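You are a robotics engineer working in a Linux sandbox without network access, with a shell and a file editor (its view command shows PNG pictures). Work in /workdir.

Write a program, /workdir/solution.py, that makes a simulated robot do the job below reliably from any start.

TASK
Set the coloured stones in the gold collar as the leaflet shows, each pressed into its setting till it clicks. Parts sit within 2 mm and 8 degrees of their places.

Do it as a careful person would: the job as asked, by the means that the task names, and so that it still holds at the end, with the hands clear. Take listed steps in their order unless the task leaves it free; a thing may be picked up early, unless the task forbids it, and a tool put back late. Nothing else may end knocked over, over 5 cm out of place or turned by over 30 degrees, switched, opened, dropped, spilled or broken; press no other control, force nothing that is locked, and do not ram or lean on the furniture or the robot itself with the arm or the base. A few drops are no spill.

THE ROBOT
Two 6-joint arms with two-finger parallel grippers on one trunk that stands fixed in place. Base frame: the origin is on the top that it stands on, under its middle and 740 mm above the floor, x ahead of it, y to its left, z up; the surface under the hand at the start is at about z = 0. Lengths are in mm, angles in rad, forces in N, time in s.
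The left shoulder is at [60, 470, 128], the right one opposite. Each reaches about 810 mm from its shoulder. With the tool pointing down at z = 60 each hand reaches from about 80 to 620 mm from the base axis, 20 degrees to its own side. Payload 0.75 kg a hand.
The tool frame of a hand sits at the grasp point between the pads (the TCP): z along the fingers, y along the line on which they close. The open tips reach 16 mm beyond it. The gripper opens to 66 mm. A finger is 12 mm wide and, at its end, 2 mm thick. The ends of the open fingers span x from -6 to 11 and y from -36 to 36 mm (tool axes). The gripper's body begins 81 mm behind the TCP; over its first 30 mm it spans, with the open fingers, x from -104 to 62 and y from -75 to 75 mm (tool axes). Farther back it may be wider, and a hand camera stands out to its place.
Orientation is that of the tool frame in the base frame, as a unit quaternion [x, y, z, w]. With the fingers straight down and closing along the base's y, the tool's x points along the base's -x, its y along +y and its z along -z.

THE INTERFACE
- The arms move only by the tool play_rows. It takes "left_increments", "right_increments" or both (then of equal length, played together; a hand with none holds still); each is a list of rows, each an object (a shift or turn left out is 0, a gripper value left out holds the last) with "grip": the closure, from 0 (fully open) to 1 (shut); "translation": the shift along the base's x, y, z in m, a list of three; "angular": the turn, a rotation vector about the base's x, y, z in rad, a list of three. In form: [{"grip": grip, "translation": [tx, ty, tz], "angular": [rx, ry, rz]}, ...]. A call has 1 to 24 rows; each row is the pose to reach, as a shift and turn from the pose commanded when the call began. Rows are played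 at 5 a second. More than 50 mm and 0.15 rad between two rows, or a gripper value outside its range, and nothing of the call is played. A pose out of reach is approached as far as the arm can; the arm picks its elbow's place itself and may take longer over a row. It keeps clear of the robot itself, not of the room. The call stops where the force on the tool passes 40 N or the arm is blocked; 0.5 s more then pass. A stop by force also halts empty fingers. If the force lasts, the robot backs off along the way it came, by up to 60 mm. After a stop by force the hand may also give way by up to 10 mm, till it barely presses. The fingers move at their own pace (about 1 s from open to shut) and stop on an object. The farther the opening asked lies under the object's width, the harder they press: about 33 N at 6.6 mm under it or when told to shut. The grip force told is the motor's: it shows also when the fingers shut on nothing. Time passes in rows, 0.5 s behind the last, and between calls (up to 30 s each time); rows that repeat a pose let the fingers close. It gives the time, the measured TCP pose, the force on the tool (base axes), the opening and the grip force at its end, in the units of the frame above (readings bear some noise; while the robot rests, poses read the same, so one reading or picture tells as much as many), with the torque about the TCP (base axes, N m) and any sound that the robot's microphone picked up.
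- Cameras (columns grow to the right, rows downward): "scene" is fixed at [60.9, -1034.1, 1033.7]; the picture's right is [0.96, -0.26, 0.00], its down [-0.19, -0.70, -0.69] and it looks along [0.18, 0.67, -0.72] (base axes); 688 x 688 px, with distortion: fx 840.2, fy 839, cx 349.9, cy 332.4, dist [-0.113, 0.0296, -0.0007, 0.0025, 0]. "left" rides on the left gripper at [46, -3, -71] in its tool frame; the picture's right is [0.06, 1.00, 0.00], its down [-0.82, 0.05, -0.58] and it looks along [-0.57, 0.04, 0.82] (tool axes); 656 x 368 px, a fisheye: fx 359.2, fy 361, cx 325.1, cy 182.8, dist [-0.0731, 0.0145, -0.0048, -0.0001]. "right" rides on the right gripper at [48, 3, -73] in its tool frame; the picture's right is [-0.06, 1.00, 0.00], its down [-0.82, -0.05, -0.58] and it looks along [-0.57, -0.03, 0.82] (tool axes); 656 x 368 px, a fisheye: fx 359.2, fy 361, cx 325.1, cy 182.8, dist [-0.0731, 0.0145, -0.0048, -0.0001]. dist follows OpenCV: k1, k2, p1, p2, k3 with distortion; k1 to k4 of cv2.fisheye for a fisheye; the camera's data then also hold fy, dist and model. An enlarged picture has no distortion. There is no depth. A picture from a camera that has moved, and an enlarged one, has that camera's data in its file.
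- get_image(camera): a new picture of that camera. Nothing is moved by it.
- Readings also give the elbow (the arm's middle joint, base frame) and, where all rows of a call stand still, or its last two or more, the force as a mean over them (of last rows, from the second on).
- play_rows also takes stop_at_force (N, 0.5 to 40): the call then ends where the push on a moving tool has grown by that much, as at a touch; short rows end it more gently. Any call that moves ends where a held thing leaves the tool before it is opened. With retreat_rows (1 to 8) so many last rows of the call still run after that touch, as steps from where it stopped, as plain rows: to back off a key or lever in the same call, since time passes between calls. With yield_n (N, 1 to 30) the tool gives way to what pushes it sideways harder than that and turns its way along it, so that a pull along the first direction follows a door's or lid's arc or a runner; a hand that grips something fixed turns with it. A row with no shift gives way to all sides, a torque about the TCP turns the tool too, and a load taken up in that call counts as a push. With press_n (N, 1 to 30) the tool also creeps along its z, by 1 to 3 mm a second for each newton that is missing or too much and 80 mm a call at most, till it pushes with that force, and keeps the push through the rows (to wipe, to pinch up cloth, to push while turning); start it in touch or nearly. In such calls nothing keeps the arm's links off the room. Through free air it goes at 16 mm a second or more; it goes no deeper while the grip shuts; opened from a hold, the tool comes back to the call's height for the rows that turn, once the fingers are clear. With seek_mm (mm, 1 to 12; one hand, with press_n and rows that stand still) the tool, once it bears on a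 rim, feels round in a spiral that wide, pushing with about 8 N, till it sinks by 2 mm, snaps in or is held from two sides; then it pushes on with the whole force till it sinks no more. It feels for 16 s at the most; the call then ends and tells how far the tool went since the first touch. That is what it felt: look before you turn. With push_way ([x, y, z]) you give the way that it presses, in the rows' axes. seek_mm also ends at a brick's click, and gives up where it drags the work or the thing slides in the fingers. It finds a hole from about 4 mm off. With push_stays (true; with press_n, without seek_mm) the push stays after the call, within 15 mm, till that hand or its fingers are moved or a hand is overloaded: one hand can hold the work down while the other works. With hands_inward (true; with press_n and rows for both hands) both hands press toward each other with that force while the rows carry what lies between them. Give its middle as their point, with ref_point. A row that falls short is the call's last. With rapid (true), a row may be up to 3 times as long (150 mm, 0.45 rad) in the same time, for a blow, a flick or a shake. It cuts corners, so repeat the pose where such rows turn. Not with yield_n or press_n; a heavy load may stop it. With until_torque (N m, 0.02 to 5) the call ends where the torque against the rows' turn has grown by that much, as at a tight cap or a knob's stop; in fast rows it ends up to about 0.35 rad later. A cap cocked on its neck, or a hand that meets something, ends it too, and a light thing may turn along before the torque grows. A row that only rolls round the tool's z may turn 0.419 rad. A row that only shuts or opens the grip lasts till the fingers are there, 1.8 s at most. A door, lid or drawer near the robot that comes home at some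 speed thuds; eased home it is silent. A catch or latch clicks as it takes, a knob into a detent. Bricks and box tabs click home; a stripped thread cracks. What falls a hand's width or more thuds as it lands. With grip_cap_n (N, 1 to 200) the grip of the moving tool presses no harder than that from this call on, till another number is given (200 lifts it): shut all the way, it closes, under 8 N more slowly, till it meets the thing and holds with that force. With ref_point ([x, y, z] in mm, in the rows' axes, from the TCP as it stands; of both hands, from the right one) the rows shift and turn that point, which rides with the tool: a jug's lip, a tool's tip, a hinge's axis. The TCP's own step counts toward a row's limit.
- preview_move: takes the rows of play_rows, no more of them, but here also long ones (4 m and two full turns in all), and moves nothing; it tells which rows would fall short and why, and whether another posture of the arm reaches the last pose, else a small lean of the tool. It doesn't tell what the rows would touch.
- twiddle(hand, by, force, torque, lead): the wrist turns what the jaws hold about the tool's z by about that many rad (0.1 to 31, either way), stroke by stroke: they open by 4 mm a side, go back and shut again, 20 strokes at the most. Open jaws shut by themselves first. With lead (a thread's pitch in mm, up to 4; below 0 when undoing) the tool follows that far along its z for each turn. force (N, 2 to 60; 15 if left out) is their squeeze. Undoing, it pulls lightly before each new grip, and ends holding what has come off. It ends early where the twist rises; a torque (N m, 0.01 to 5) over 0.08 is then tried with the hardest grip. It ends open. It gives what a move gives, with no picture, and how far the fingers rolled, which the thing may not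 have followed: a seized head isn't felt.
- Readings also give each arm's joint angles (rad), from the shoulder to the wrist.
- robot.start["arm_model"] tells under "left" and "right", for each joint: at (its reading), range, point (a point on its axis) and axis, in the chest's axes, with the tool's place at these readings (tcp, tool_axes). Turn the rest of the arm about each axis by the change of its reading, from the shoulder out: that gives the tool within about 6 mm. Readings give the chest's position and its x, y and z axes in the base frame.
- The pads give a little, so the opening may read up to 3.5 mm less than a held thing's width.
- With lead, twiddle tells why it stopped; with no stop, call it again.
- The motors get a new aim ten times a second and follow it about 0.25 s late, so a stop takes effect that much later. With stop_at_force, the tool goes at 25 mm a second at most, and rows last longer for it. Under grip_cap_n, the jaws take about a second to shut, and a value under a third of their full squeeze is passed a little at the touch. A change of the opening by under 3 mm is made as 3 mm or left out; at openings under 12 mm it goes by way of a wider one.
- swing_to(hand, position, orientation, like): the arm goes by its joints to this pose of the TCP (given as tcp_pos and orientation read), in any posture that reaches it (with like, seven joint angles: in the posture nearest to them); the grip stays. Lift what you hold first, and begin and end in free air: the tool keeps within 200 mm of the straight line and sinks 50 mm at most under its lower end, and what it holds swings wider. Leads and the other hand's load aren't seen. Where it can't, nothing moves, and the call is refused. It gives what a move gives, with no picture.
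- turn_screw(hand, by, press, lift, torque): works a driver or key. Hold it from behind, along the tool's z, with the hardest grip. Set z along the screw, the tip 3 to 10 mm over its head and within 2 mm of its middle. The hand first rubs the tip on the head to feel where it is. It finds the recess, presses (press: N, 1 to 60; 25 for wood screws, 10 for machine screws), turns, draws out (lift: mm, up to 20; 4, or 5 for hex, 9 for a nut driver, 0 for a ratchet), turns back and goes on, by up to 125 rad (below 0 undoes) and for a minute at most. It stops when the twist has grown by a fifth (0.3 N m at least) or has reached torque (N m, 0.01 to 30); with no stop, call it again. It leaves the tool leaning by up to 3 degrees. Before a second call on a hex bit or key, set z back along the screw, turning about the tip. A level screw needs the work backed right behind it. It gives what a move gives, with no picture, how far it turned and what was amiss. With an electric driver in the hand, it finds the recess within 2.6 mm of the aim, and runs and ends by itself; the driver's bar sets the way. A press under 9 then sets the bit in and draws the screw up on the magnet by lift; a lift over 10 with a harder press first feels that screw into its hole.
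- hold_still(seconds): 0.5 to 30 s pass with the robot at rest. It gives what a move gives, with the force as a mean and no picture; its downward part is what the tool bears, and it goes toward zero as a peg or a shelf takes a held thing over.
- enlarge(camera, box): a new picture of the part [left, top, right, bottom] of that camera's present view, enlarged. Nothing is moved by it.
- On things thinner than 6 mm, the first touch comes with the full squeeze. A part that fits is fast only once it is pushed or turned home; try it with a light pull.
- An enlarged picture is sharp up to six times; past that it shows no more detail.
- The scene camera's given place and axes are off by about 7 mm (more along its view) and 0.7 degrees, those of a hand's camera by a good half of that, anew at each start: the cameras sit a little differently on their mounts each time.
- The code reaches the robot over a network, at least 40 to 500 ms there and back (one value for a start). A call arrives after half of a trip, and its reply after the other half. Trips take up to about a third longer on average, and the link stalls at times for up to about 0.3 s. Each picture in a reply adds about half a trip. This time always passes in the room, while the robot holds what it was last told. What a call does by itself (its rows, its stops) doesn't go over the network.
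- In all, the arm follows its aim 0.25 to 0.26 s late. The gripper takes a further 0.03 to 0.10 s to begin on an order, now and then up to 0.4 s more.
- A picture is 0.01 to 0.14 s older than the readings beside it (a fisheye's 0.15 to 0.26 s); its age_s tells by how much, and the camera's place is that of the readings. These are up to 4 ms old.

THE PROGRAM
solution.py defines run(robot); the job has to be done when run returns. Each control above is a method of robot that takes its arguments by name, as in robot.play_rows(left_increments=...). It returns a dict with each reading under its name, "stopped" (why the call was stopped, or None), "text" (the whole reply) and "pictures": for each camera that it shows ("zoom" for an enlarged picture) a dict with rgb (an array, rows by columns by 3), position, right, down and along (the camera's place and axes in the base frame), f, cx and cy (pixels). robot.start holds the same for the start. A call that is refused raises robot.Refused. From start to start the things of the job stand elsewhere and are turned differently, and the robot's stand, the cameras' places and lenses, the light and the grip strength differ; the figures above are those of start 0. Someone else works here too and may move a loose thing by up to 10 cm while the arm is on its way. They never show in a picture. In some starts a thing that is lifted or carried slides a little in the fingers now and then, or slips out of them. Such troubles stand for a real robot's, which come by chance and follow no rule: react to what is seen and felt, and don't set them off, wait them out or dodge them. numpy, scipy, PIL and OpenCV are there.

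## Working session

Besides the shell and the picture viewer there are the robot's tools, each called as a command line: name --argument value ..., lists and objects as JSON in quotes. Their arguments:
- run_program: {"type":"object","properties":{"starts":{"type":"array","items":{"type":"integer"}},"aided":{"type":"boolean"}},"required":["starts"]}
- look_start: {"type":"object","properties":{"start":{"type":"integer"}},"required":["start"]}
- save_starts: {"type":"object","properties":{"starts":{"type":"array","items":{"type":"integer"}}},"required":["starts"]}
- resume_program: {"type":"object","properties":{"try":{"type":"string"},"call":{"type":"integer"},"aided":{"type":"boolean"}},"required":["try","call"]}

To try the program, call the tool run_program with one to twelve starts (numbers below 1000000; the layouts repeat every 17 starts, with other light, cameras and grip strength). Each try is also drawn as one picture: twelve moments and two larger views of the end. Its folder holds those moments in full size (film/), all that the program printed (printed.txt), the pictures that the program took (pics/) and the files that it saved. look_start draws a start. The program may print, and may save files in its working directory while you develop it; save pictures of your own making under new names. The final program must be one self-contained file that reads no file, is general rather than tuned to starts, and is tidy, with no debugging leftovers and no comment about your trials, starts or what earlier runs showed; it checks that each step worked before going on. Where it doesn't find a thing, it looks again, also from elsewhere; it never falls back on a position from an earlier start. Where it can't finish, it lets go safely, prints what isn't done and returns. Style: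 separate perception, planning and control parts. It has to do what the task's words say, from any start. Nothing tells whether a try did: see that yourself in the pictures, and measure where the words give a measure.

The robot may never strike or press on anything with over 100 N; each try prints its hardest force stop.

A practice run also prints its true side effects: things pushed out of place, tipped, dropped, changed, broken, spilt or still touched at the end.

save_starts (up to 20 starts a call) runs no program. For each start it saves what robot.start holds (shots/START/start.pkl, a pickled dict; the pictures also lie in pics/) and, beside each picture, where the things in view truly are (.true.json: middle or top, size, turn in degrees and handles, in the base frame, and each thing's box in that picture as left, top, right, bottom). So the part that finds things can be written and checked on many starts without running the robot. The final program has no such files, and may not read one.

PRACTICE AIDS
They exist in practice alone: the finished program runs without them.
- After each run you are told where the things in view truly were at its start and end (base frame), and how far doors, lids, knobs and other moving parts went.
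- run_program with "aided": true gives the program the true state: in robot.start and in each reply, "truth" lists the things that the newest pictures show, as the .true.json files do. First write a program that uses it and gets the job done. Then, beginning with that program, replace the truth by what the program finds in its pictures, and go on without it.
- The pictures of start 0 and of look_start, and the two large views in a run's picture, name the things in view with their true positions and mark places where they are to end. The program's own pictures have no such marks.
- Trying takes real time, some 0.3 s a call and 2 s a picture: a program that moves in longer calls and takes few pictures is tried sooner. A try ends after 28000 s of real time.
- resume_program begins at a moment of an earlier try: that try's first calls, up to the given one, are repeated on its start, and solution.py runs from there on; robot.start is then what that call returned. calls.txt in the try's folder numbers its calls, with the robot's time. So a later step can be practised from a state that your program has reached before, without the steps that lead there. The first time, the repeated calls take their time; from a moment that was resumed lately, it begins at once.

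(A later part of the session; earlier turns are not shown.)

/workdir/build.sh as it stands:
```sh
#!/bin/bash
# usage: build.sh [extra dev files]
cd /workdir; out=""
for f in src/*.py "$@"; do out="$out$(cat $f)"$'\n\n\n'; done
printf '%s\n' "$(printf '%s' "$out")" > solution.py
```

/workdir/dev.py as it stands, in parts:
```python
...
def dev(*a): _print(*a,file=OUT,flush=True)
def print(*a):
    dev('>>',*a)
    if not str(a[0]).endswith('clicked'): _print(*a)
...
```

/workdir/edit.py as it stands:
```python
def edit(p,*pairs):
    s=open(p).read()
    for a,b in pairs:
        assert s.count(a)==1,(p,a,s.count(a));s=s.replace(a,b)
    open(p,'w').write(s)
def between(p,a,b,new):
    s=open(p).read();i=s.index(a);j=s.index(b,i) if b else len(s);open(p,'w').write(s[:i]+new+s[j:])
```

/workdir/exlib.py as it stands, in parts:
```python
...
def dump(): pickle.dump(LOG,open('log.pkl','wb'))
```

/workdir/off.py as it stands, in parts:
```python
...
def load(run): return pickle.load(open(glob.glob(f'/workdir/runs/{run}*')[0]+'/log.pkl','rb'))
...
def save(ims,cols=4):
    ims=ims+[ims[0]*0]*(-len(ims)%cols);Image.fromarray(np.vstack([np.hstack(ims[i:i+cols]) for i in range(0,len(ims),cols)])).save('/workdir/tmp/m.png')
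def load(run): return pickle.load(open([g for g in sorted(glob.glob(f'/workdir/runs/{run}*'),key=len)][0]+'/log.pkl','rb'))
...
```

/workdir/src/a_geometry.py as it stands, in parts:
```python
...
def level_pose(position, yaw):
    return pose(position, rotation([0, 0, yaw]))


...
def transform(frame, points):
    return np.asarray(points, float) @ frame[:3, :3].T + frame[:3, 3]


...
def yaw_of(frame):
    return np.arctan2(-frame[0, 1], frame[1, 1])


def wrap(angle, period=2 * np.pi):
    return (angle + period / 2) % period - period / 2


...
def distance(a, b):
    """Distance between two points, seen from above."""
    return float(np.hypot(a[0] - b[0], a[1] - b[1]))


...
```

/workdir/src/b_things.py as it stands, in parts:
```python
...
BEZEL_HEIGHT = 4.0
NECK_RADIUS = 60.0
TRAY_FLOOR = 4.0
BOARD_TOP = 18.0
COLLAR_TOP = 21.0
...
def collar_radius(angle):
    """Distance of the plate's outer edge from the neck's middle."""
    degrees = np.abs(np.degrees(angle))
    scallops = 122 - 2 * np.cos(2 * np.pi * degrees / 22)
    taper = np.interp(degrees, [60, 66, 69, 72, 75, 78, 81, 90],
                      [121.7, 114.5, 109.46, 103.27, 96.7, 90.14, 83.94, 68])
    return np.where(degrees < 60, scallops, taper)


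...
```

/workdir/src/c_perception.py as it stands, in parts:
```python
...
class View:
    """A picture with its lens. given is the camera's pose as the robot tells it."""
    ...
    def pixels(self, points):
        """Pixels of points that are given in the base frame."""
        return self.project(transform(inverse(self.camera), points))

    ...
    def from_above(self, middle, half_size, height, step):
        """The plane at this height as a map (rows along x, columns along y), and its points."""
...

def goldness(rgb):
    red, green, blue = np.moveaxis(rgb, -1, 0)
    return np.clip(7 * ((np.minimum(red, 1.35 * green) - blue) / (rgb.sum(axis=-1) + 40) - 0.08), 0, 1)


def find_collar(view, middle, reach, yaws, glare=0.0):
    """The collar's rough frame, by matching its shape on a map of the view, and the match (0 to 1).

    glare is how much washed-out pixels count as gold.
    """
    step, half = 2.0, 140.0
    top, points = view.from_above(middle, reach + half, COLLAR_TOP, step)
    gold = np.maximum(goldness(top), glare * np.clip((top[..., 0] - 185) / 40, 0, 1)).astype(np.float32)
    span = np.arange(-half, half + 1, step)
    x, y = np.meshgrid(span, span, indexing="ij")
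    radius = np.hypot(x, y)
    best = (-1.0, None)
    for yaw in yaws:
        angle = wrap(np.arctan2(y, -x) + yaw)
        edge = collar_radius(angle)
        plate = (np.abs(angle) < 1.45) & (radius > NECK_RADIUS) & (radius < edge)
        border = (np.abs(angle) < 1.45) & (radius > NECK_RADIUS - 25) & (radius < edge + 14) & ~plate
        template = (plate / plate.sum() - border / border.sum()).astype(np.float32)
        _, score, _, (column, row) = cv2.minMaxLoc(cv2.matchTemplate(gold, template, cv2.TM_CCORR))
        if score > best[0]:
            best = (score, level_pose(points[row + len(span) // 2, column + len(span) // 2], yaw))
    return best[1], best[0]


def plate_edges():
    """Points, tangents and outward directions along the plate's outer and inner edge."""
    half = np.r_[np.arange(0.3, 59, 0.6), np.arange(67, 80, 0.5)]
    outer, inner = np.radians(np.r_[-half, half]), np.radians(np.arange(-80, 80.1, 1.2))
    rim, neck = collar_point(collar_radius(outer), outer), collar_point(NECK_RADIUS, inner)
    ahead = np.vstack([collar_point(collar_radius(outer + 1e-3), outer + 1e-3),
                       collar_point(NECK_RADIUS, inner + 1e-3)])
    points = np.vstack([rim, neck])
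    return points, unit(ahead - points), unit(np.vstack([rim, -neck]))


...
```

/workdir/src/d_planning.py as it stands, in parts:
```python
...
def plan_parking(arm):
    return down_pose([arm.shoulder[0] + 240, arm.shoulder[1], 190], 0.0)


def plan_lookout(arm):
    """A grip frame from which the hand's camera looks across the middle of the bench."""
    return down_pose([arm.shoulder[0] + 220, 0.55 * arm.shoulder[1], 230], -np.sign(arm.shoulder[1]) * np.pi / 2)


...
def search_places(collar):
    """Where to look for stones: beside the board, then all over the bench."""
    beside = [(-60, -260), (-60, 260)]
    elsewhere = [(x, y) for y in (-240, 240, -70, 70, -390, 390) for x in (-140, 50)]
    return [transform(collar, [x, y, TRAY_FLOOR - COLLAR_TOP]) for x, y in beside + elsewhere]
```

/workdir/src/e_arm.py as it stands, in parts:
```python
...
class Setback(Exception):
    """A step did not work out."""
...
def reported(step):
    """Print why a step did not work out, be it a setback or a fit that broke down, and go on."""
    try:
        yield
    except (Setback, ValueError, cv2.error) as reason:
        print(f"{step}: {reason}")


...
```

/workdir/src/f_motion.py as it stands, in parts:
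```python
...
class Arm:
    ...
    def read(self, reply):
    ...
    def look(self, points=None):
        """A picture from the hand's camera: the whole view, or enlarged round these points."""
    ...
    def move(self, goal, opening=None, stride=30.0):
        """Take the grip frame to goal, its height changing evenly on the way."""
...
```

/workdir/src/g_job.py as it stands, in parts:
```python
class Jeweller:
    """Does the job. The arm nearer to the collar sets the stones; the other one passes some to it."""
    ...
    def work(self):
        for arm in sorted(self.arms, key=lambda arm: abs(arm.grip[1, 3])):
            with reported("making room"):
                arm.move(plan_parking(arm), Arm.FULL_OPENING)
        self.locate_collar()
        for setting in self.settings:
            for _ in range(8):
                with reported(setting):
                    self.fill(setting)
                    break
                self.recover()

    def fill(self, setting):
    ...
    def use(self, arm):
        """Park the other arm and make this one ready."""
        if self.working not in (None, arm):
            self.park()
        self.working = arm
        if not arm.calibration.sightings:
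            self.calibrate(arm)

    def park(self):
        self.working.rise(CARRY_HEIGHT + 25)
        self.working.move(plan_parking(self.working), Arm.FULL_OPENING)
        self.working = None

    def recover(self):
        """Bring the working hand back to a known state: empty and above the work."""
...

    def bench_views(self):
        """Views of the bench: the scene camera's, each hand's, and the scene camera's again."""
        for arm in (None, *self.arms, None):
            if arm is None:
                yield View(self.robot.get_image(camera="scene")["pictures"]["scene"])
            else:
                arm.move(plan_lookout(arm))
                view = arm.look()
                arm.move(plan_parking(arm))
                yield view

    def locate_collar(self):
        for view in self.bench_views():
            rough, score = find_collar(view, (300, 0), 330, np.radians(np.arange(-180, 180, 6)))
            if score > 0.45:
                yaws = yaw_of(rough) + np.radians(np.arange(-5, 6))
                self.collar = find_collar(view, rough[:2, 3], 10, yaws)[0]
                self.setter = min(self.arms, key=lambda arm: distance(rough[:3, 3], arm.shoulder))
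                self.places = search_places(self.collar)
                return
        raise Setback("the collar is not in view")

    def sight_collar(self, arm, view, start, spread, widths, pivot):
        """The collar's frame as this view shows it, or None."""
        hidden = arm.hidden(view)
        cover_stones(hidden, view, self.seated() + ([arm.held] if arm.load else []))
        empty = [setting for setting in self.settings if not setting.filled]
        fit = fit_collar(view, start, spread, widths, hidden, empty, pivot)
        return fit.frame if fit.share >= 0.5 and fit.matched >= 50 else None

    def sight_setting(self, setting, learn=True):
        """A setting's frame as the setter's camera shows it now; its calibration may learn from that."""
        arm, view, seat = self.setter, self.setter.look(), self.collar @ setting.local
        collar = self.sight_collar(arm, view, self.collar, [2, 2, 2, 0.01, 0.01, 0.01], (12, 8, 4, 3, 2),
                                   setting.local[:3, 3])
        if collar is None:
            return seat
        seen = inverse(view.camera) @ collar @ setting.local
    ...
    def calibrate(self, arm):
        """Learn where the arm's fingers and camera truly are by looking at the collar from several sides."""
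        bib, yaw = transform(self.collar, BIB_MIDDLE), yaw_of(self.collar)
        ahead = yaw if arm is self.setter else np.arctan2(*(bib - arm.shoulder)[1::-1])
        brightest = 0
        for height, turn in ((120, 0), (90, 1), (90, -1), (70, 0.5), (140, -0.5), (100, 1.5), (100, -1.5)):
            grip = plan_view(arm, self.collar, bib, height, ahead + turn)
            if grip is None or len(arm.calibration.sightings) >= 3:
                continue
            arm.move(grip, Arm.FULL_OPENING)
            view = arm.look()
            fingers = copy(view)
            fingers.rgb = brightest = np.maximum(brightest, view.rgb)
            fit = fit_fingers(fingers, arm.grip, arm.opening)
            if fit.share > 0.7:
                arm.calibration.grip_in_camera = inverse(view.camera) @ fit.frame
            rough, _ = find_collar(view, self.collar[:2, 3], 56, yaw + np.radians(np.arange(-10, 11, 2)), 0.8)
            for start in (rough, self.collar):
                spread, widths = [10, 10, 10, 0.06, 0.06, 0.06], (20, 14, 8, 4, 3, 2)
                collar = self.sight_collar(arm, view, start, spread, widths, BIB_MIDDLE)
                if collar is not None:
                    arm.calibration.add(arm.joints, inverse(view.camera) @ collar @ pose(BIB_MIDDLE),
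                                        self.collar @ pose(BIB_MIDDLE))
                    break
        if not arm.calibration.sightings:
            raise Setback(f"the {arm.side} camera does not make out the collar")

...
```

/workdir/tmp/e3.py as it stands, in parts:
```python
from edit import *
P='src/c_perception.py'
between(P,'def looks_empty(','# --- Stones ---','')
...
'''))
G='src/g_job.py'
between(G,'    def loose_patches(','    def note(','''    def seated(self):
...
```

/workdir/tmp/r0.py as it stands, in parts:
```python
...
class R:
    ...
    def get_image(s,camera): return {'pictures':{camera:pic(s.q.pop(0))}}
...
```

```bash
cd /workdir; ls shots | tr '\n' ' '; ls shots/5000 shots/5000/pics; python -c "
import json;print(json.load(open('/workdir/shots/5000/pics/000_scene.true.json')))" | cut -c1-3000
```

```text
0 1 10 1004 11 12 13 14 15 16 2 3 4 5 5000 5001 5002 5003 5004 5005 5006 5007 5008 5009 5010 5011 5012 5013 5014 5015 5016 5017 5018 5019 6 7 8 9 shots/5000:
pics
start.pkl

shots/5000/pics:
000_left.json
000_left.png
000_left.true.json
000_right.json
000_right.png
000_right.true.json
000_scene.json
000_scene.png
000_scene.true.json
{'time_s': 0.0, 'things': [{'name': 'white round stone', 'centre': [338.0, -325.0, 10.0], 'size': [16.0, 16.0, 12.0], 'yaw': -94.0, 'tilt': 0, 'foot_top_z': [4.0, 16.0], 'box': [393, 328, 403, 338]}, {'name': 'green square stone', 'centre': [259.0, 216.0, 10.0], 'size': [16.0, 16.0, 12.0], 'yaw': 121.0, 'tilt': 0, 'foot_top_z': [4.0, 16.0], 'box': [168, 541, 185, 558]}, {'name': 'yellow round stone', 'centre': [309.0, 246.0, 10.0], 'size': [16.0, 16.0, 12.0], 'yaw': 58.0, 'tilt': 0, 'foot_top_z': [4.0, 16.0], 'box': [119, 536, 135, 551]}, {'name': 'red square stone', 'centre': [357.0, -369.0, 10.0], 'size': [16.0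, 16.0, 12.0], 'yaw': -60.0, 'tilt': 0, 'foot_top_z': [4.0, 16.0], 'box': [399, 313, 409, 323]}, {'name': 'yellow round stone', 'centre': [282.0, -312.0, 10.0], 'size': [16.0, 16.0, 12.0], 'yaw': -24.0, 'tilt': 0, 'foot_top_z': [4.0, 16.0], 'box': [418, 343, 428, 352]}, {'name': 'green square stone', 'centre': [299.0, 149.0, 10.0], 'size': [16.0, 16.0, 12.0], 'yaw': 116.0, 'tilt': 0, 'foot_top_z': [4.0, 16.0], 'box': [188, 495, 204, 510]}, {'name': 'white round stone', 'centre': [321.0, -401.0, 10.0], 'size': [16.0, 16.0, 12.0], 'yaw': 59.0, 'tilt': 0, 'foot_top_z': [4.0, 16.0], 'box': [428, 313, 438, 322]}, {'name': 'blue oval stone', 'centre': [348.0, 178.0, 10.0], 'size': [18.0, 25.0, 12.0], 'yaw': 93.0, 'tilt': 0, 'foot_top_z': [4.0, 16.0], 'box': [140, 489, 159, 506]}, {'name': 'teal oval stone', 'centre': [353.0, 226.0, 10.0], 'size': [18.0, 25.0, 12.0], 'yaw': 11.0, 'tilt': 0, 'foot_top_z': [4.0, 16.0], 'box': [106, 508, 125, 527]}, {'name': 'red oval stone', 'centre': [304.0, 197.0, 10.0], 'size': [18.0, 25.0, 12.0], 'yaw': 29.0, 'tilt': 0, 'foot_top_z': [4.0, 16.0], 'box': [153, 513, 171, 532]}, {'name': 'red oval stone', 'centre': [246.0, -344.0, 10.0], 'size': [18.0, 25.0, 12.0], 'yaw': 19.0, 'tilt': 0, 'foot_top_z': [4.0, 16.0], 'box': [448, 340, 460, 353]}, {'name': 'teal oval stone', 'centre': [255.0, 168.0, 10.0], 'size': [18.0, 25.0, 12.0], 'yaw': -48.0, 'tilt': 0, 'foot_top_z': [4.0, 16.0], 'box': [199, 519, 221, 535]}, {'name': 'blue oval stone', 'centre': [265.0, -388.0, 10.0], 'size': [18.0, 25.0, 12.0], 'yaw': -3.0, 'tilt': 0, 'foot_top_z': [4.0, 16.0], 'box': [453, 325, 465, 338]}, {'name': 'white ladybird earring', 'centre': [409.0, 447.0, 5.0], 'size': [18.0, 44.0, 10.0], 'yaw': -48.0, 'tilt': 0, 'foot_top_z': [0.0, 10.0]}, {'name': 'red ladybird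 earring', 'centre': [344.0, 446.0, 5.0], 'size': [18.0, 44.0, 10.0], 'yaw': -132.0, 'tilt': 0, 'foot_top_z': [0.0, 10.0]}, {'name': 'green ladybird earring', 'centre': [412.0, 373.0, 5.0], 'size': [18.0, 44.0, 10.0], 'yaw': -109.0, 'tilt': 0, 'foot_top_z': [0.0, 10.0]}]}
```

save_starts --starts '[5020,5021,5022,5023,5024,5025,5026,5027,5028,5029,5030,5031,5032,5033,5034,5035,5036,5037,5038,5039]'

```text
shots/5020: start.pkl, pics/000_scene.true.json, pics/000_right.true.json, pics/000_left.true.json
shots/5021: start.pkl, pics/000_scene.true.json, pics/000_right.true.json, pics/000_left.true.json
shots/5022: start.pkl, pics/000_scene.true.json, pics/000_right.true.json, pics/000_left.true.json
shots/5023: start.pkl, pics/000_scene.true.json, pics/000_right.true.json, pics/000_left.true.json
shots/5024: start.pkl, pics/000_scene.true.json, pics/000_right.true.json, pics/000_left.true.json
shots/5025: start.pkl, pics/000_scene.true.json, pics/000_right.true.json, pics/000_left.true.json
shots/5026: start.pkl, pics/000_scene.true.json, pics/000_right.true.json, pics/000_left.true.json
shots/5027: start.pkl, pics/000_scene.true.json, pics/000_right.true.json, pics/000_left.true.json
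shots/5028: start.pkl, pics/000_scene.true.json, pics/000_right.true.json, pics/000_left.true.json
shots/5029: start.pkl, pics/000_scene.true.json, pics/000_right.true.json, pics/000_left.true.json
shots/5030: start.pkl, pics/000_scene.true.json, pics/000_right.true.json, pics/000_left.true.json
shots/5031: start.pkl, pics/000_scene.true.json, pics/000_right.true.json, pics/000_left.true.json
shots/5032: start.pkl, pics/000_scene.true.json, pics/000_right.true.json, pics/000_left.true.json
shots/5033: start.pkl, pics/000_scene.true.json, pics/000_right.true.json, pics/000_left.true.json
shots/5034: start.pkl, pics/000_scene.true.json, pics/000_right.true.json, pics/000_left.true.json
shots/5035: start.pkl, pics/000_scene.true.json, pics/000_right.true.json, pics/000_left.true.json
shots/5036: start.pkl, pics/000_scene.true.json, pics/000_right.true.json, pics/000_left.true.json
shots/5037: start.pkl, pics/000_scene.true.json, pics/000_right.true.json, pics/000_left.true.json
shots/5038: start.pkl, pics/000_scene.true.json, pics/000_right.true.json, pics/000_left.true.json
shots/5039: start.pkl, pics/000_scene.true.json, pics/000_right.true.json, pics/000_left.true.json
```

save_starts --starts '[5040,5041,5042,5043,5044,5045,5046,5047,5048,5049,5050,5051,5052,5053,5054,5055,5056,5057,5058,5059]'

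```text
shots/5040: start.pkl, pics/000_scene.true.json, pics/000_right.true.json, pics/000_left.true.json
shots/5041: start.pkl, pics/000_scene.true.json, pics/000_right.true.json, pics/000_left.true.json
shots/5042: start.pkl, pics/000_scene.true.json, pics/000_right.true.json, pics/000_left.true.json
shots/5043: start.pkl, pics/000_scene.true.json, pics/000_right.true.json, pics/000_left.true.json
shots/5044: start.pkl, pics/000_scene.true.json, pics/000_right.true.json, pics/000_left.true.json
shots/5045: start.pkl, pics/000_scene.true.json, pics/000_right.true.json, pics/000_left.true.json
shots/5046: start.pkl, pics/000_scene.true.json, pics/000_right.true.json, pics/000_left.true.json
shots/5047: start.pkl, pics/000_scene.true.json, pics/000_right.true.json, pics/000_left.true.json
shots/5048: start.pkl, pics/000_scene.true.json, pics/000_right.true.json, pics/000_left.true.json
shots/5049: start.pkl, pics/000_scene.true.json, pics/000_right.true.json, pics/000_left.true.json
shots/5050: start.pkl, pics/000_scene.true.json, pics/000_right.true.json, pics/000_left.true.json
shots/5051: start.pkl, pics/000_scene.true.json, pics/000_right.true.json, pics/000_left.true.json
shots/5052: start.pkl, pics/000_scene.true.json, pics/000_right.true.json, pics/000_left.true.json
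shots/5053: start.pkl, pics/000_scene.true.json, pics/000_right.true.json, pics/000_left.true.json
shots/5054: start.pkl, pics/000_scene.true.json, pics/000_right.true.json, pics/000_left.true.json
shots/5055: start.pkl, pics/000_scene.true.json, pics/000_right.true.json, pics/000_left.true.json
shots/5056: start.pkl, pics/000_scene.true.json, pics/000_right.true.json, pics/000_left.true.json
shots/5057: start.pkl, pics/000_scene.true.json, pics/000_right.true.json, pics/000_left.true.json
shots/5058: start.pkl, pics/000_scene.true.json, pics/000_right.true.json, pics/000_left.true.json
shots/5059: start.pkl, pics/000_scene.true.json, pics/000_right.true.json, pics/000_left.true.json
```

save_starts --starts '[5060,5061,5062,5063,5064,5065,5066,5067,5068,5069,5070,5071,5072,5073,5074,5075,5076,5077,5078,5079]'

```text
shots/5060: start.pkl, pics/000_scene.true.json, pics/000_right.true.json, pics/000_left.true.json
shots/5061: start.pkl, pics/000_scene.true.json, pics/000_right.true.json, pics/000_left.true.json
shots/5062: start.pkl, pics/000_scene.true.json, pics/000_right.true.json, pics/000_left.true.json
shots/5063: start.pkl, pics/000_scene.true.json, pics/000_right.true.json, pics/000_left.true.json
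shots/5064: start.pkl, pics/000_scene.true.json, pics/000_right.true.json, pics/000_left.true.json
shots/5065: start.pkl, pics/000_scene.true.json, pics/000_right.true.json, pics/000_left.true.json
shots/5066: start.pkl, pics/000_scene.true.json, pics/000_right.true.json, pics/000_left.true.json
shots/5067: start.pkl, pics/000_scene.true.json, pics/000_right.true.json, pics/000_left.true.json
shots/5068: start.pkl, pics/000_scene.true.json, pics/000_right.true.json, pics/000_left.true.json
shots/5069: start.pkl, pics/000_scene.true.json, pics/000_right.true.json, pics/000_left.true.json
shots/5070: start.pkl, pics/000_scene.true.json, pics/000_right.true.json, pics/000_left.true.json
shots/5071: start.pkl, pics/000_scene.true.json, pics/000_right.true.json, pics/000_left.true.json
shots/5072: start.pkl, pics/000_scene.true.json, pics/000_right.true.json, pics/000_left.true.json
shots/5073: start.pkl, pics/000_scene.true.json, pics/000_right.true.json, pics/000_left.true.json
shots/5074: start.pkl, pics/000_scene.true.json, pics/000_right.true.json, pics/000_left.true.json
shots/5075: start.pkl, pics/000_scene.true.json, pics/000_right.true.json, pics/000_left.true.json
shots/5076: start.pkl, pics/000_scene.true.json, pics/000_right.true.json, pics/000_left.true.json
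shots/5077: start.pkl, pics/000_scene.true.json, pics/000_right.true.json, pics/000_left.true.json
shots/5078: start.pkl, pics/000_scene.true.json, pics/000_right.true.json, pics/000_left.true.json
shots/5079: start.pkl, pics/000_scene.true.json, pics/000_right.true.json, pics/000_left.true.json
```

save_starts --starts '[5080,5081,5082,5083,5084,5085,5086,5087,5088,5089,5090,5091,5092,5093,5094,5095,5096,5097,5098,5099]'

```text
shots/5080: start.pkl, pics/000_scene.true.json, pics/000_right.true.json, pics/000_left.true.json
shots/5081: start.pkl, pics/000_scene.true.json, pics/000_right.true.json, pics/000_left.true.json
shots/5082: start.pkl, pics/000_scene.true.json, pics/000_right.true.json, pics/000_left.true.json
shots/5083: start.pkl, pics/000_scene.true.json, pics/000_right.true.json, pics/000_left.true.json
shots/5084: start.pkl, pics/000_scene.true.json, pics/000_right.true.json, pics/000_left.true.json
shots/5085: start.pkl, pics/000_scene.true.json, pics/000_right.true.json, pics/000_left.true.json
shots/5086: start.pkl, pics/000_scene.true.json, pics/000_right.true.json, pics/000_left.true.json
shots/5087: start.pkl, pics/000_scene.true.json, pics/000_right.true.json, pics/000_left.true.json
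shots/5088: start.pkl, pics/000_scene.true.json, pics/000_right.true.json, pics/000_left.true.json
shots/5089: start.pkl, pics/000_scene.true.json, pics/000_right.true.json, pics/000_left.true.json
shots/5090: start.pkl, pics/000_scene.true.json, pics/000_right.true.json, pics/000_left.true.json
shots/5091: start.pkl, pics/000_scene.true.json, pics/000_right.true.json, pics/000_left.true.json
shots/5092: start.pkl, pics/000_scene.true.json, pics/000_right.true.json, pics/000_left.true.json
shots/5093: start.pkl, pics/000_scene.true.json, pics/000_right.true.json, pics/000_left.true.json
shots/5094: start.pkl, pics/000_scene.true.json, pics/000_right.true.json, pics/000_left.true.json
shots/5095: start.pkl, pics/000_scene.true.json, pics/000_right.true.json, pics/000_left.true.json
shots/5096: start.pkl, pics/000_scene.true.json, pics/000_right.true.json, pics/000_left.true.json
shots/5097: start.pkl, pics/000_scene.true.json, pics/000_right.true.json, pics/000_left.true.json
shots/5098: start.pkl, pics/000_scene.true.json, pics/000_right.true.json, pics/000_left.true.json
shots/5099: start.pkl, pics/000_scene.true.json, pics/000_right.true.json, pics/000_left.true.json
```

save_starts --starts '[5100,5101,5102,5103,5104,5105,5106,5107,5108,5109,5110,5111,5112,5113,5114,5115,5116,5117,5118,5119]'

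```text
shots/5100: start.pkl, pics/000_scene.true.json, pics/000_right.true.json, pics/000_left.true.json
shots/5101: start.pkl, pics/000_scene.true.json, pics/000_right.true.json, pics/000_left.true.json
shots/5102: start.pkl, pics/000_scene.true.json, pics/000_right.true.json, pics/000_left.true.json
shots/5103: start.pkl, pics/000_scene.true.json, pics/000_right.true.json, pics/000_left.true.json
shots/5104: start.pkl, pics/000_scene.true.json, pics/000_right.true.json, pics/000_left.true.json
shots/5105: start.pkl, pics/000_scene.true.json, pics/000_right.true.json, pics/000_left.true.json
shots/5106: start.pkl, pics/000_scene.true.json, pics/000_right.true.json, pics/000_left.true.json
shots/5107: start.pkl, pics/000_scene.true.json, pics/000_right.true.json, pics/000_left.true.json
shots/5108: start.pkl, pics/000_scene.true.json, pics/000_right.true.json, pics/000_left.true.json
shots/5109: start.pkl, pics/000_scene.true.json, pics/000_right.true.json, pics/000_left.true.json
shots/5110: start.pkl, pics/000_scene.true.json, pics/000_right.true.json, pics/000_left.true.json
shots/5111: start.pkl, pics/000_scene.true.json, pics/000_right.true.json, pics/000_left.true.json
shots/5112: start.pkl, pics/000_scene.true.json, pics/000_right.true.json, pics/000_left.true.json
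shots/5113: start.pkl, pics/000_scene.true.json, pics/000_right.true.json, pics/000_left.true.json
shots/5114: start.pkl, pics/000_scene.true.json, pics/000_right.true.json, pics/000_left.true.json
shots/5115: start.pkl, pics/000_scene.true.json, pics/000_right.true.json, pics/000_left.true.json
shots/5116: start.pkl, pics/000_scene.true.json, pics/000_right.true.json, pics/000_left.true.json
shots/5117: start.pkl, pics/000_scene.true.json, pics/000_right.true.json, pics/000_left.true.json
shots/5118: start.pkl, pics/000_scene.true.json, pics/000_right.true.json, pics/000_left.true.json
shots/5119: start.pkl, pics/000_scene.true.json, pics/000_right.true.json, pics/000_left.true.json
```

```bash
cd /workdir; nproc; cat > tmp/f2.py <<'E'
exec(open('/workdir/off.py').read())
import json,os
from multiprocessing import Pool
cv2.setNumThreads(1)
def PV(p):
    d=json.load(open(p+'.json'));d['rgb']=np.asarray(Image.open(p+'.png').convert('RGB'));return d
def job(s):
    v=View(PV(f'shots/{s}/pics/000_scene'));o=[]
    for g in (0,.8):
        r,sc=find_collar(v,(300,0),330,np.radians(np.arange(-180,180,6)),g)
        r=find_collar(v,r[:2,3],10,yaw_of(r)+np.radians(np.arange(-5,6)),g)[0]
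        o+=[*r[:2,3],np.degrees(yaw_of(r)),sc]
    return s,o
S=sorted(int(x) for x in os.listdir('shots'))
with Pool(4) as p: R=p.map(job,S)
pickle.dump(R,open('tmp/f2.pkl','wb'))
for s,o in sorted(R,key=lambda r:r[1][3]):
    if o[3]<.7 or abs(o[2])>2.1 or abs(o[6])>2.1 or o[7]<.7: print(s,s%17,np.round(o,2))
print(len(R))
E
python tmp/f2.py
```

```text
2
5103 3 [ 306.   -132.      1.      0.22  308.   -136.     -0.      0.72]
5071 5 [306.   -66.    23.     0.26 308.   -70.     1.     0.73]
5033 1 [318.   -84.     1.     0.36 314.   -86.    -1.     0.74]
5005 7 [304.   -84.    -2.     0.44 306.   -82.    -0.     0.78]
5028 13 [308.   -52.     2.     0.48 308.   -54.    -0.     0.75]
5101 1 [300.   -72.    -1.     0.49 298.   -70.     1.     0.74]
5015 0 [ 312.   -180.     -1.      0.53  312.   -180.      1.      0.76]
5041 9 [338.   -72.    -1.     0.54 338.   -72.    -0.     0.8 ]
5054 5 [324.   -64.     1.     0.61 324.   -66.    -0.     0.76]
5038 6 [316.   -54.     1.     0.63 316.   -56.    -0.     0.8 ]
5096 13 [322.   -48.    -5.     0.65 324.   -48.    -1.     0.79]
5046 14 [320.   -76.     2.     0.66 322.   -78.     1.     0.79]
5069 3 [ 296.   -128.      3.      0.67  298.   -128.      1.      0.74]
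5104 4 [308.   -80.   -23.     0.68 308.   -80.   -23.     0.68]
5032 0 [ 314.   -192.     -1.      0.69  314.   -192.     -1.      0.78]
138
```

```bash
cd /workdir; cat > tmp/f3.py <<'E'
exec(open('/workdir/off.py').read())
import json,os
def PV(p):
    d=json.load(open(p+'.json'));d['rgb']=np.asarray(Image.open(p+'.png').convert('RGB'));return d
R=pickle.load(open('tmp/f2.pkl','rb'));ims=[]
R=sorted(R,key=lambda r:r[1][3])
M={}
for s,o in R:
    v=View(PV(f'shots/{s}/pics/000_scene'));top,_=v.from_above((o[4]-30,o[5]),150,21,1.3);M[s]=top.clip(0,255).astype(np.uint8).copy();cv2.putText(M[s],str(s),(3,14),0,.5,(255,0,255),1)
board=lambda s:M[s][130:170,95:135].mean()
plate=lambda s:np.percentile(M[s][60:85,80:150,0],30)
pick=[s for s,o in R[:15]]+sorted(M,key=board)[:3]+sorted(M,key=board)[-3:]+sorted(M,key=plate)[:3]
save([M[s] for s in pick],6)
E
python tmp/f3.py
```

```text
(no output)
```

View /workdir/tmp/m.png

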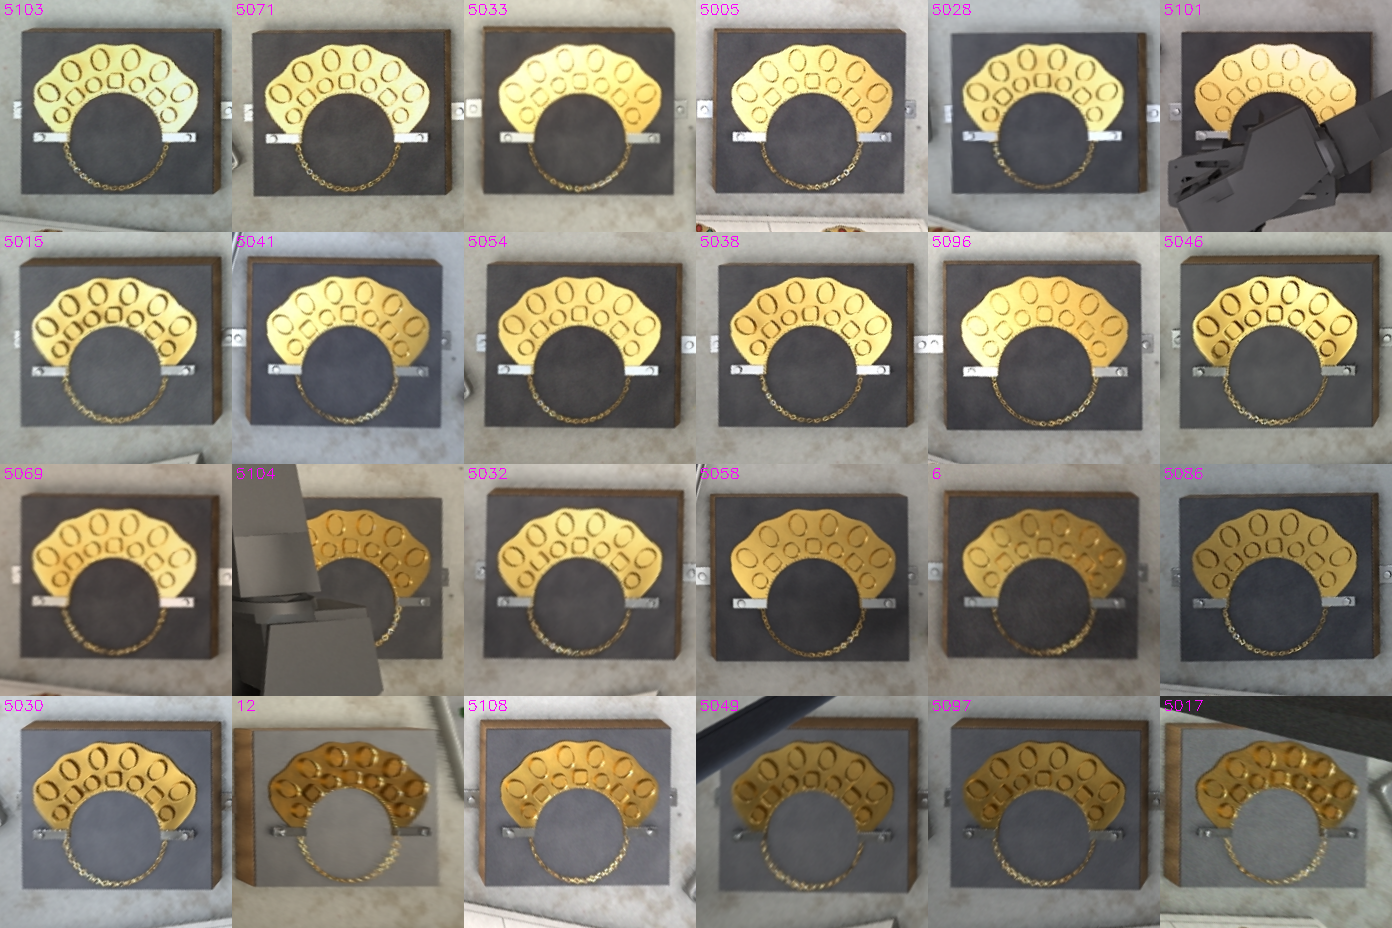

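```bash
cd /workdir; cat > tmp/f4.py <<'E'
exec(open('/workdir/off.py').read())
import json,os
from multiprocessing import Pool
cv2.setNumThreads(1)
def PV(p):
    d=json.load(open(p+'.json'));d['rgb']=np.asarray(Image.open(p+'.png').convert('RGB'));return d
step,half=2.,140.
span=np.arange(-half,half+1,step);x,y=np.meshgrid(span,span,indexing='ij');radius=np.hypot(x,y)
YAWS=np.radians(np.arange(-60,61,3))
def T(yaw,lim):
    angle=wrap(np.arctan2(y,-x)+yaw);edge=collar_radius(angle)
    plate=(np.abs(angle)<1.45)&(radius>NECK_RADIUS)&(radius<edge)
    if lim==0: border=(np.abs(angle)<1.45)&(radius>NECK_RADIUS-25)&(radius<edge+14)&~plate
    else: border=(np.abs(angle)<lim)&(radius>NECK_RADIUS-15)&(radius<np.maximum(edge+14,115))&~plate
    return (plate/plate.sum()-border/border.sum()).astype(np.float32)
TT={lim:[T(a,lim) for a in YAWS] for lim in (0,1.45,1.9)}
def job(a):
    name,mid=a;v=View(PV(name));top,points=v.from_above(mid,60+half,21,step);o=[]
    for g in (.8,1.):
      gold=np.maximum(goldness(top),g*np.clip((top[...,0]-(185 if g<1 else 170))/40,0,1)).astype(np.float32)
      for lim in TT:
        s=np.array([cv2.matchTemplate(gold,t,cv2.TM_CCORR).max() for t in TT[lim]]);b=s.argmax()
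        o.append((np.degrees(YAWS[b]),s[b],s[b]-s[np.abs(YAWS-YAWS[b])>.3].max()))
    return name,np.array(o)
R=pickle.load(open('tmp/f2.pkl','rb'))
A=[(f'shots/{s}/pics/000_scene',o[4:6]) for s,o in R]+[('runs/039_start1010/pics/'+n,(315,-70)) for n in ('003_scene','005_left','009_right')]
with Pool(2) as p: O=p.map(job,A)
a=np.array([o for _,o in O])
print(np.percentile(a[:,:,2],[0,2,5,20,50,100],axis=0).round(3)*100);print(np.percentile(a[:,:,1],[0,2,5,20,50,100],axis=0))
for n,o in sorted(O,key=lambda r:r[1][0,2])[:8]+O[-3:]: print(n,(o*[1,100,100]).round().astype(int).tolist())
E
python tmp/f4.py
```

```text
[[ 0.5  0.8  1.   0.1  0.3  1. ]
 [ 5.2  5.6 11.6  5.2  5.6 12.1]
 [ 8.2 10.5 13.3  9.  11.7 15.7]
 [10.7 13.3 18.3 11.6 14.5 17.9]
 [13.7 16.6 20.9 13.9 16.9 21.2]
 [17.  20.2 23.6 17.  20.2 23.8]]
[[0.53 0.49 0.53 0.67 0.62 0.67]
 [0.72 0.71 0.69 0.8  0.8  0.8 ]
 [0.74 0.74 0.72 0.85 0.84 0.84]
 [0.83 0.83 0.84 0.88 0.87 0.88]
 [0.9  0.89 0.91 0.91 0.9  0.91]
 [0.95 0.95 0.95 0.95 0.95 0.95]]
runs/039_start1010/pics/005_left [[12, 53, 0], [12, 49, 1], [6, 53, 8], [-12, 67, 0], [-12, 62, 0], [6, 67, 7]]
shots/5104/pics/000_scene [[-24, 68, 1], [-24, 68, 1], [-24, 69, 1], [-24, 68, 1], [-24, 68, 1], [-24, 69, 1]]
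shots/0/pics/000_scene [[0, 71, 3], [0, 71, 3], [0, 72, 2], [0, 71, 2], [0, 71, 3], [0, 72, 2]]
shots/5024/pics/000_scene [[0, 83, 6], [0, 82, 6], [0, 84, 15], [0, 83, 6], [0, 82, 6], [0, 84, 15]]
shots/5110/pics/000_scene [[-3, 84, 6], [0, 83, 9], [0, 87, 16], [-3, 85, 7], [0, 83, 9], [0, 87, 17]]
shots/5111/pics/000_scene [[-3, 85, 7], [0, 84, 11], [0, 87, 18], [-3, 85, 7], [0, 84, 11], [0, 87, 18]]
shots/5096/pics/000_scene [[0, 79, 7], [0, 78, 10], [0, 77, 13], [0, 88, 9], [0, 87, 12], [0, 84, 14]]
shots/5069/pics/000_scene [[0, 74, 8], [0, 73, 10], [0, 73, 13], [0, 85, 11], [0, 84, 14], [0, 82, 15]]
runs/039_start1010/pics/003_scene [[0, 77, 12], [0, 76, 15], [0, 72, 15], [0, 95, 15], [0, 95, 18], [0, 89, 18]]
runs/039_start1010/pics/005_left [[12, 53, 0], [12, 49, 1], [6, 53, 8], [-12, 67, 0], [-12, 62, 0], [6, 67, 7]]
runs/039_start1010/pics/009_right [[0, 85, 14], [0, 84, 17], [0, 82, 18], [0, 93, 13], [0, 93, 17], [0, 90, 17]]
```

```bash
cd /workdir; cat > tmp/f5.py <<'E'
exec(open('/workdir/tmp/f4.py').read().split('def job')[0])
def job(p):
    try: L=pickle.load(open(p,'rb'))[0]
    except Exception: return []
    out=[];n={'left':0,'right':0}
    for i,l in enumerate(L):
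        if l['tag']!='calibrate' or 'collar' not in l or l['collar'] is None: continue
        v=V(l);top,points=v.from_above(l['collar'][:2,3],56+half,21,step)
        gold=np.maximum(goldness(top),np.clip((top[...,0]-170)/40,0,1)).astype(np.float32)
        s=np.array([cv2.matchTemplate(gold,t,cv2.TM_CCORR).max() for t in TT[1.9]]);b=s.argmax()
        out.append((p[5:-8],l['side'],n[l['side']],np.degrees(YAWS[b]),s[b],s[b]-s[np.abs(YAWS-YAWS[b])>.3].max(),i));n[l['side']]+=1
    return out
with Pool(2) as p: O=sum(p.map(job,sorted(glob.glob('runs/0[123]*/log.pkl'))),[])
for side in('right','left'):
  for k in range(3):
    a=np.array([o[3:6] for o in O if o[1]==side and o[2]==k]);print(side,k,len(a),'yaw',np.percentile(a[:,0],[0,5,50,95,100]),'score',np.percentile(a[:,1],[0,5,50]),'lead',np.percentile(a[:,2],[0,5,20,50]))
for o in O:
    if abs(o[3])>10: print(o)
E
python tmp/f5.py
```

```text
right 0 57 yaw [-6.  -6.   0.   9.6 27. ] score [0.33 0.71 0.8 ] lead [0.   0.03 0.07 0.1 ]
right 1 57 yaw [-3. -3.  0.  3.  3.] score [0.78 0.89 0.91] lead [0.1  0.15 0.16 0.18]
right 2 57 yaw [-3.  0.  0.  3.  3.] score [0.7  0.87 0.91] lead [0.05 0.17 0.19 0.2 ]
left 0 49 yaw [-6. -3.  0.  3.  3.] score [0.77 0.82 0.87] lead [0.05 0.12 0.14 0.16]
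left 1 48 yaw [-3.  0.  0.  3.  3.] score [0.72 0.77 0.84] lead [0.03 0.05 0.07 0.1 ]
left 2 48 yaw [-15.   0.   0.   3.   3.] score [0.68 0.78 0.84] lead [0.05 0.08 0.11 0.15]
('016_start12', 'left', 2, np.float64(-14.999999999999998), np.float32(0.6810349), np.float32(0.053977907), 19)
('020_start0', 'right', 0, np.float64(12.000000000000002), np.float32(0.79129076), np.float32(0.09809792), 0)
('022_start0', 'right', 0, np.float64(12.000000000000002), np.float32(0.7919643), np.float32(0.09968948), 0)
('028_start9', 'right', 0, np.float64(27.0), np.float32(0.7104411), np.float32(0.0016874671), 0)
```

```bash
cd /workdir; PYTHONPATH=. python - <<'E'
from edit import *
P='src/c_perception.py'
between(P,'def goldness(','def plate_edges(','''def goldness(rgb):
    """How much each pixel looks like gold, also where glare washes it out."""
    red, green, blue = np.moveaxis(rgb, -1, 0)
    warm = 7 * ((np.minimum(red, 1.35 * green) - blue) / (rgb.sum(axis=-1) + 40) - 0.08)
    return np.clip(np.maximum(warm, (red - 170) / 40), 0, 1).astype(np.float32)


def find_collar(view, middle, reach, yaws):
    """The collar's rough frame, by matching its shape on a map of the view, and the match (0 to 1)."""
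    step, half = 2.0, 140.0
    top, points = view.from_above(middle, reach + half, COLLAR_TOP, step)
    gold = goldness(top)
    span = np.arange(-half, half + 1, step)
    x, y = np.meshgrid(span, span, indexing="ij")
    radius = np.hypot(x, y)
    best = (-1.0, None)
    for yaw in yaws:
        angle = np.abs(wrap(np.arctan2(y, -x) + yaw))
        edge = collar_radius(angle)
        plate = (angle < 1.45) & (radius > NECK_RADIUS) & (radius < edge)
        border = (angle < 1.9) & (radius > NECK_RADIUS - 15) & (radius < np.maximum(edge + 14, 115)) & ~plate
        template = (plate / plate.sum() - border / border.sum()).astype(np.float32)
        _, score, _, (column, row) = cv2.minMaxLoc(cv2.matchTemplate(gold, template, cv2.TM_CCORR))
        if score > best[0]:
            best = (score, level_pose(points[row + len(span) // 2, column + len(span) // 2], yaw))
    return best[1], best[0]


''')
edit('src/b_things.py',('''NECK_RADIUS = 60.0
''','''NECK_RADIUS = 60.0
SCALLOP = np.radians(22)
'''),('''    degrees = np.abs(np.degrees(angle))
    scallops = 122 - 2 * np.cos(2 * np.pi * degrees / 22)
''','''    degrees = np.abs(np.degrees(angle))
    scallops = 122 - 2 * np.cos(2 * np.pi * angle / SCALLOP)
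'''))
G='src/g_job.py'
between(G,'    def bench_views(self):','    def sight_collar(','''    def bench_views(self):
        """Views of the bench: the scene camera's, each hand's, and the scene camera's again."""
        for arm in (None, *self.arms, None):
            if self.working:
                self.park()
            if arm is None:
                yield View(self.robot.get_image(camera="scene")["pictures"]["scene"])
            else:
                arm.move(plan_lookout(arm))
                view = arm.look()
                arm.move(plan_parking(arm))
                yield view

    def locate_collar(self):
        for view in self.bench_views():
            with reported("looking for the collar"):
                self.take_bearings(view)
                return
        raise Setback("the collar was not found")

    def take_bearings(self, far):
        """Find the collar in a view of the bench. Its scallops repeat, so its turn is checked from close by."""
        rough, score = find_collar(far, (300, 0), 330, np.radians(np.arange(-180, 180, 6)))
        if score < 0.55:
            raise Setback("it does not show")
        self.collar = find_collar(far, rough[:2, 3], 10, yaw_of(rough) + np.radians(np.arange(-5, 6)))[0]
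        middle = self.collar[:3, 3]
        self.setter = min(self.arms, key=lambda arm: distance(middle, arm.shoulder))
        self.setter.calibration.sightings.clear()
        self.use(self.setter)
        views = far, self.setter.look()
        yaw = max(yaw_of(self.collar) + SCALLOP * np.arange(-2, 3),
                  key=lambda yaw: sum(find_collar(view, middle, 8, [yaw])[1] for view in views))
        self.collar = level_pose(middle, yaw)
        self.places = search_places(self.collar)

''')
edit(G,("yaw + np.radians(np.arange(-10, 11, 2)), 0.8)","yaw + np.radians(np.arange(-10, 11, 2)))"))
E
./build.sh
cat > tmp/f6.py <<'E'
exec(open('/workdir/off.py').read())
import json,os
from multiprocessing import Pool
cv2.setNumThreads(1)
def PV(p):
    d=json.load(open(p+'.json'));d['rgb']=np.asarray(Image.open(p+'.png').convert('RGB'));return d
def job(s):
    v=View(PV(f'shots/{s}/pics/000_scene'))
    r,sc=find_collar(v,(300,0),330,np.radians(np.arange(-180,180,6)))
    r=find_collar(v,r[:2,3],10,yaw_of(r)+np.radians(np.arange(-5,6)))[0]
    c=transform(r,[[-140,-125,0],[68,-125,0],[68,125,0],[-140,125,0]])
    v.rgb=v.rgb.copy();cv2.fillConvexPoly(v.rgb,v.pixels(c).astype(np.int32),(70,70,70))
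    f,fs=find_collar(v,(300,0),330,np.radians(np.arange(-180,180,6)))
    return s,[*r[:2,3],np.degrees(yaw_of(r)),sc,*f[:2,3],fs]
S=sorted(int(x) for x in os.listdir('shots'))
with Pool(2) as p: R=p.map(job,S)
pickle.dump(R,open('tmp/f6.pkl','wb'));old=dict(pickle.load(open('tmp/f2.pkl','rb')))
a=np.array([o for _,o in R]);print('score',np.percentile(a[:,3],[0,2,10,50]),'false',np.percentile(a[:,6],[50,90,98,100]),'yaw',np.percentile(a[:,2],[0,1,5,50,95,100]))
for s,o in sorted(R,key=lambda r:r[1][3]):
    if o[3]<.75 or abs(o[2])>2.1 or o[6]>.5 or distance(o,old[s][4:6])>3: print(s,s%17,np.round(o,2))
E
python tmp/f6.py
```

```text
score [0.69 0.83 0.87 0.92] false [0.42 0.52 0.55 0.58] yaw [-23.  -1.  -1.  -0.   1.   2.]
5104 4 [308.   -80.   -23.     0.69  40.   -44.     0.49]
0 0 [ 306.   -180.     -0.      0.72  566.     96.      0.38]
5050 1 [322.   -64.    -0.     0.84  20.   300.     0.54]
5110 10 [ 318.    -98.      1.      0.87  188.   -150.      0.55]
5052 3 [ 326.   -120.     -1.      0.87  192.     94.      0.51]
5111 11 [ 324.    -88.      1.      0.87  592.   -168.      0.54]
16 16 [322.   -72.    -1.     0.88 188.   192.     0.52]
5093 10 [ 324.    -78.      1.      0.89  192.   -132.      0.55]
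11 11 [ 296.    -44.     -0.      0.9    20.   -138.      0.52]
5009 11 [ 300.    -72.     -0.      0.91   14.   -160.      0.52]
14 14 [302.   -66.     1.     0.91 -30.   136.     0.51]
5063 14 [ 326.    -70.      1.      0.91   36.   -156.      0.52]
12 12 [ 312.   -196.     -0.      0.91   42.   -246.      0.54]
5064 15 [ 298.    -52.     -0.      0.92   24.   -154.      0.5 ]
5032 0 [ 314.   -192.     -0.      0.92   26.   -314.      0.53]
5108 8 [302.   -86.    -0.     0.92  14.   100.     0.51]
5037 5 [ 324.    -68.      1.      0.93   36.   -292.      0.51]
5029 14 [ 310.    -72.     -1.      0.93   12.   -156.      0.52]
5100 0 [ 306.   -154.     -0.      0.93   22.   -280.      0.52]
9 9 [ 314.    -70.     -0.      0.93   36.   -326.      0.51]
5000 2 [ 308.    -66.     -0.      0.93   26.   -154.      0.51]
5013 15 [ 304.    -58.      1.      0.94  198.   -128.      0.58]
5016 1 [ 286.    -68.     -1.      0.94   92.   -278.      0.5 ]
5008 10 [ 306.    -70.     -1.      0.94  186.   -108.      0.53]
5053 4 [324.   -70.    -0.     0.94 186.    66.     0.51]
5020 5 [ 302.    -70.      1.      0.94   22.   -326.      0.56]
5030 15 [ 300.    -84.     -1.      0.94   16.   -156.      0.5 ]
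5012 14 [332.   -92.    -1.     0.94 456.     0.     0.52]
```

```bash
cd /workdir; PYTHONPATH=. python - <<'E'
from edit import *
G='src/g_job.py'
edit(G,("score < 0.55","score < 0.62"),
('''        for setting in self.settings:
            for _ in range(8):
                with reported(setting):
                    self.fill(setting)
                    break
                self.recover()
''','''        for done, setting in enumerate(self.settings):
            if sum(not earlier.clicked for earlier in self.settings[:done]) > 1:
                raise Setback("two stones could not be set")
            for _ in range(8):
                with reported(setting):
                    self.fill(setting)
                    break
                self.recover()
'''))
E
cat > turn.py <<'E'
# experiment: the far view is one scallop off and ambiguous; only the first stone is set
_fc=find_collar;NF=[0]
def find_collar(view,middle,reach,yaws):
    f,s=_fc(view,middle,reach,yaws);far=view.size[0]==688 and view.size[1]==688
    if far and reach==10:
        sign=1 if int(view.rgb.sum())%2 else -1;f=f@level_pose((0,0,0),sign*np.radians(23))
    if far and reach==8: s=0.7
    dev('  find',reach,far,f[:3,3],np.degrees(yaw_of(f)),s)
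    return f,s
_fill=Jeweller.fill
def fill(self,setting):
    if self.settings.index(setting)<2: _fill(self,setting)
    else: setting.clicked=True
Jeweller.fill=fill
E
./build.sh dev.py turn.py
```

```text
(no output)
```

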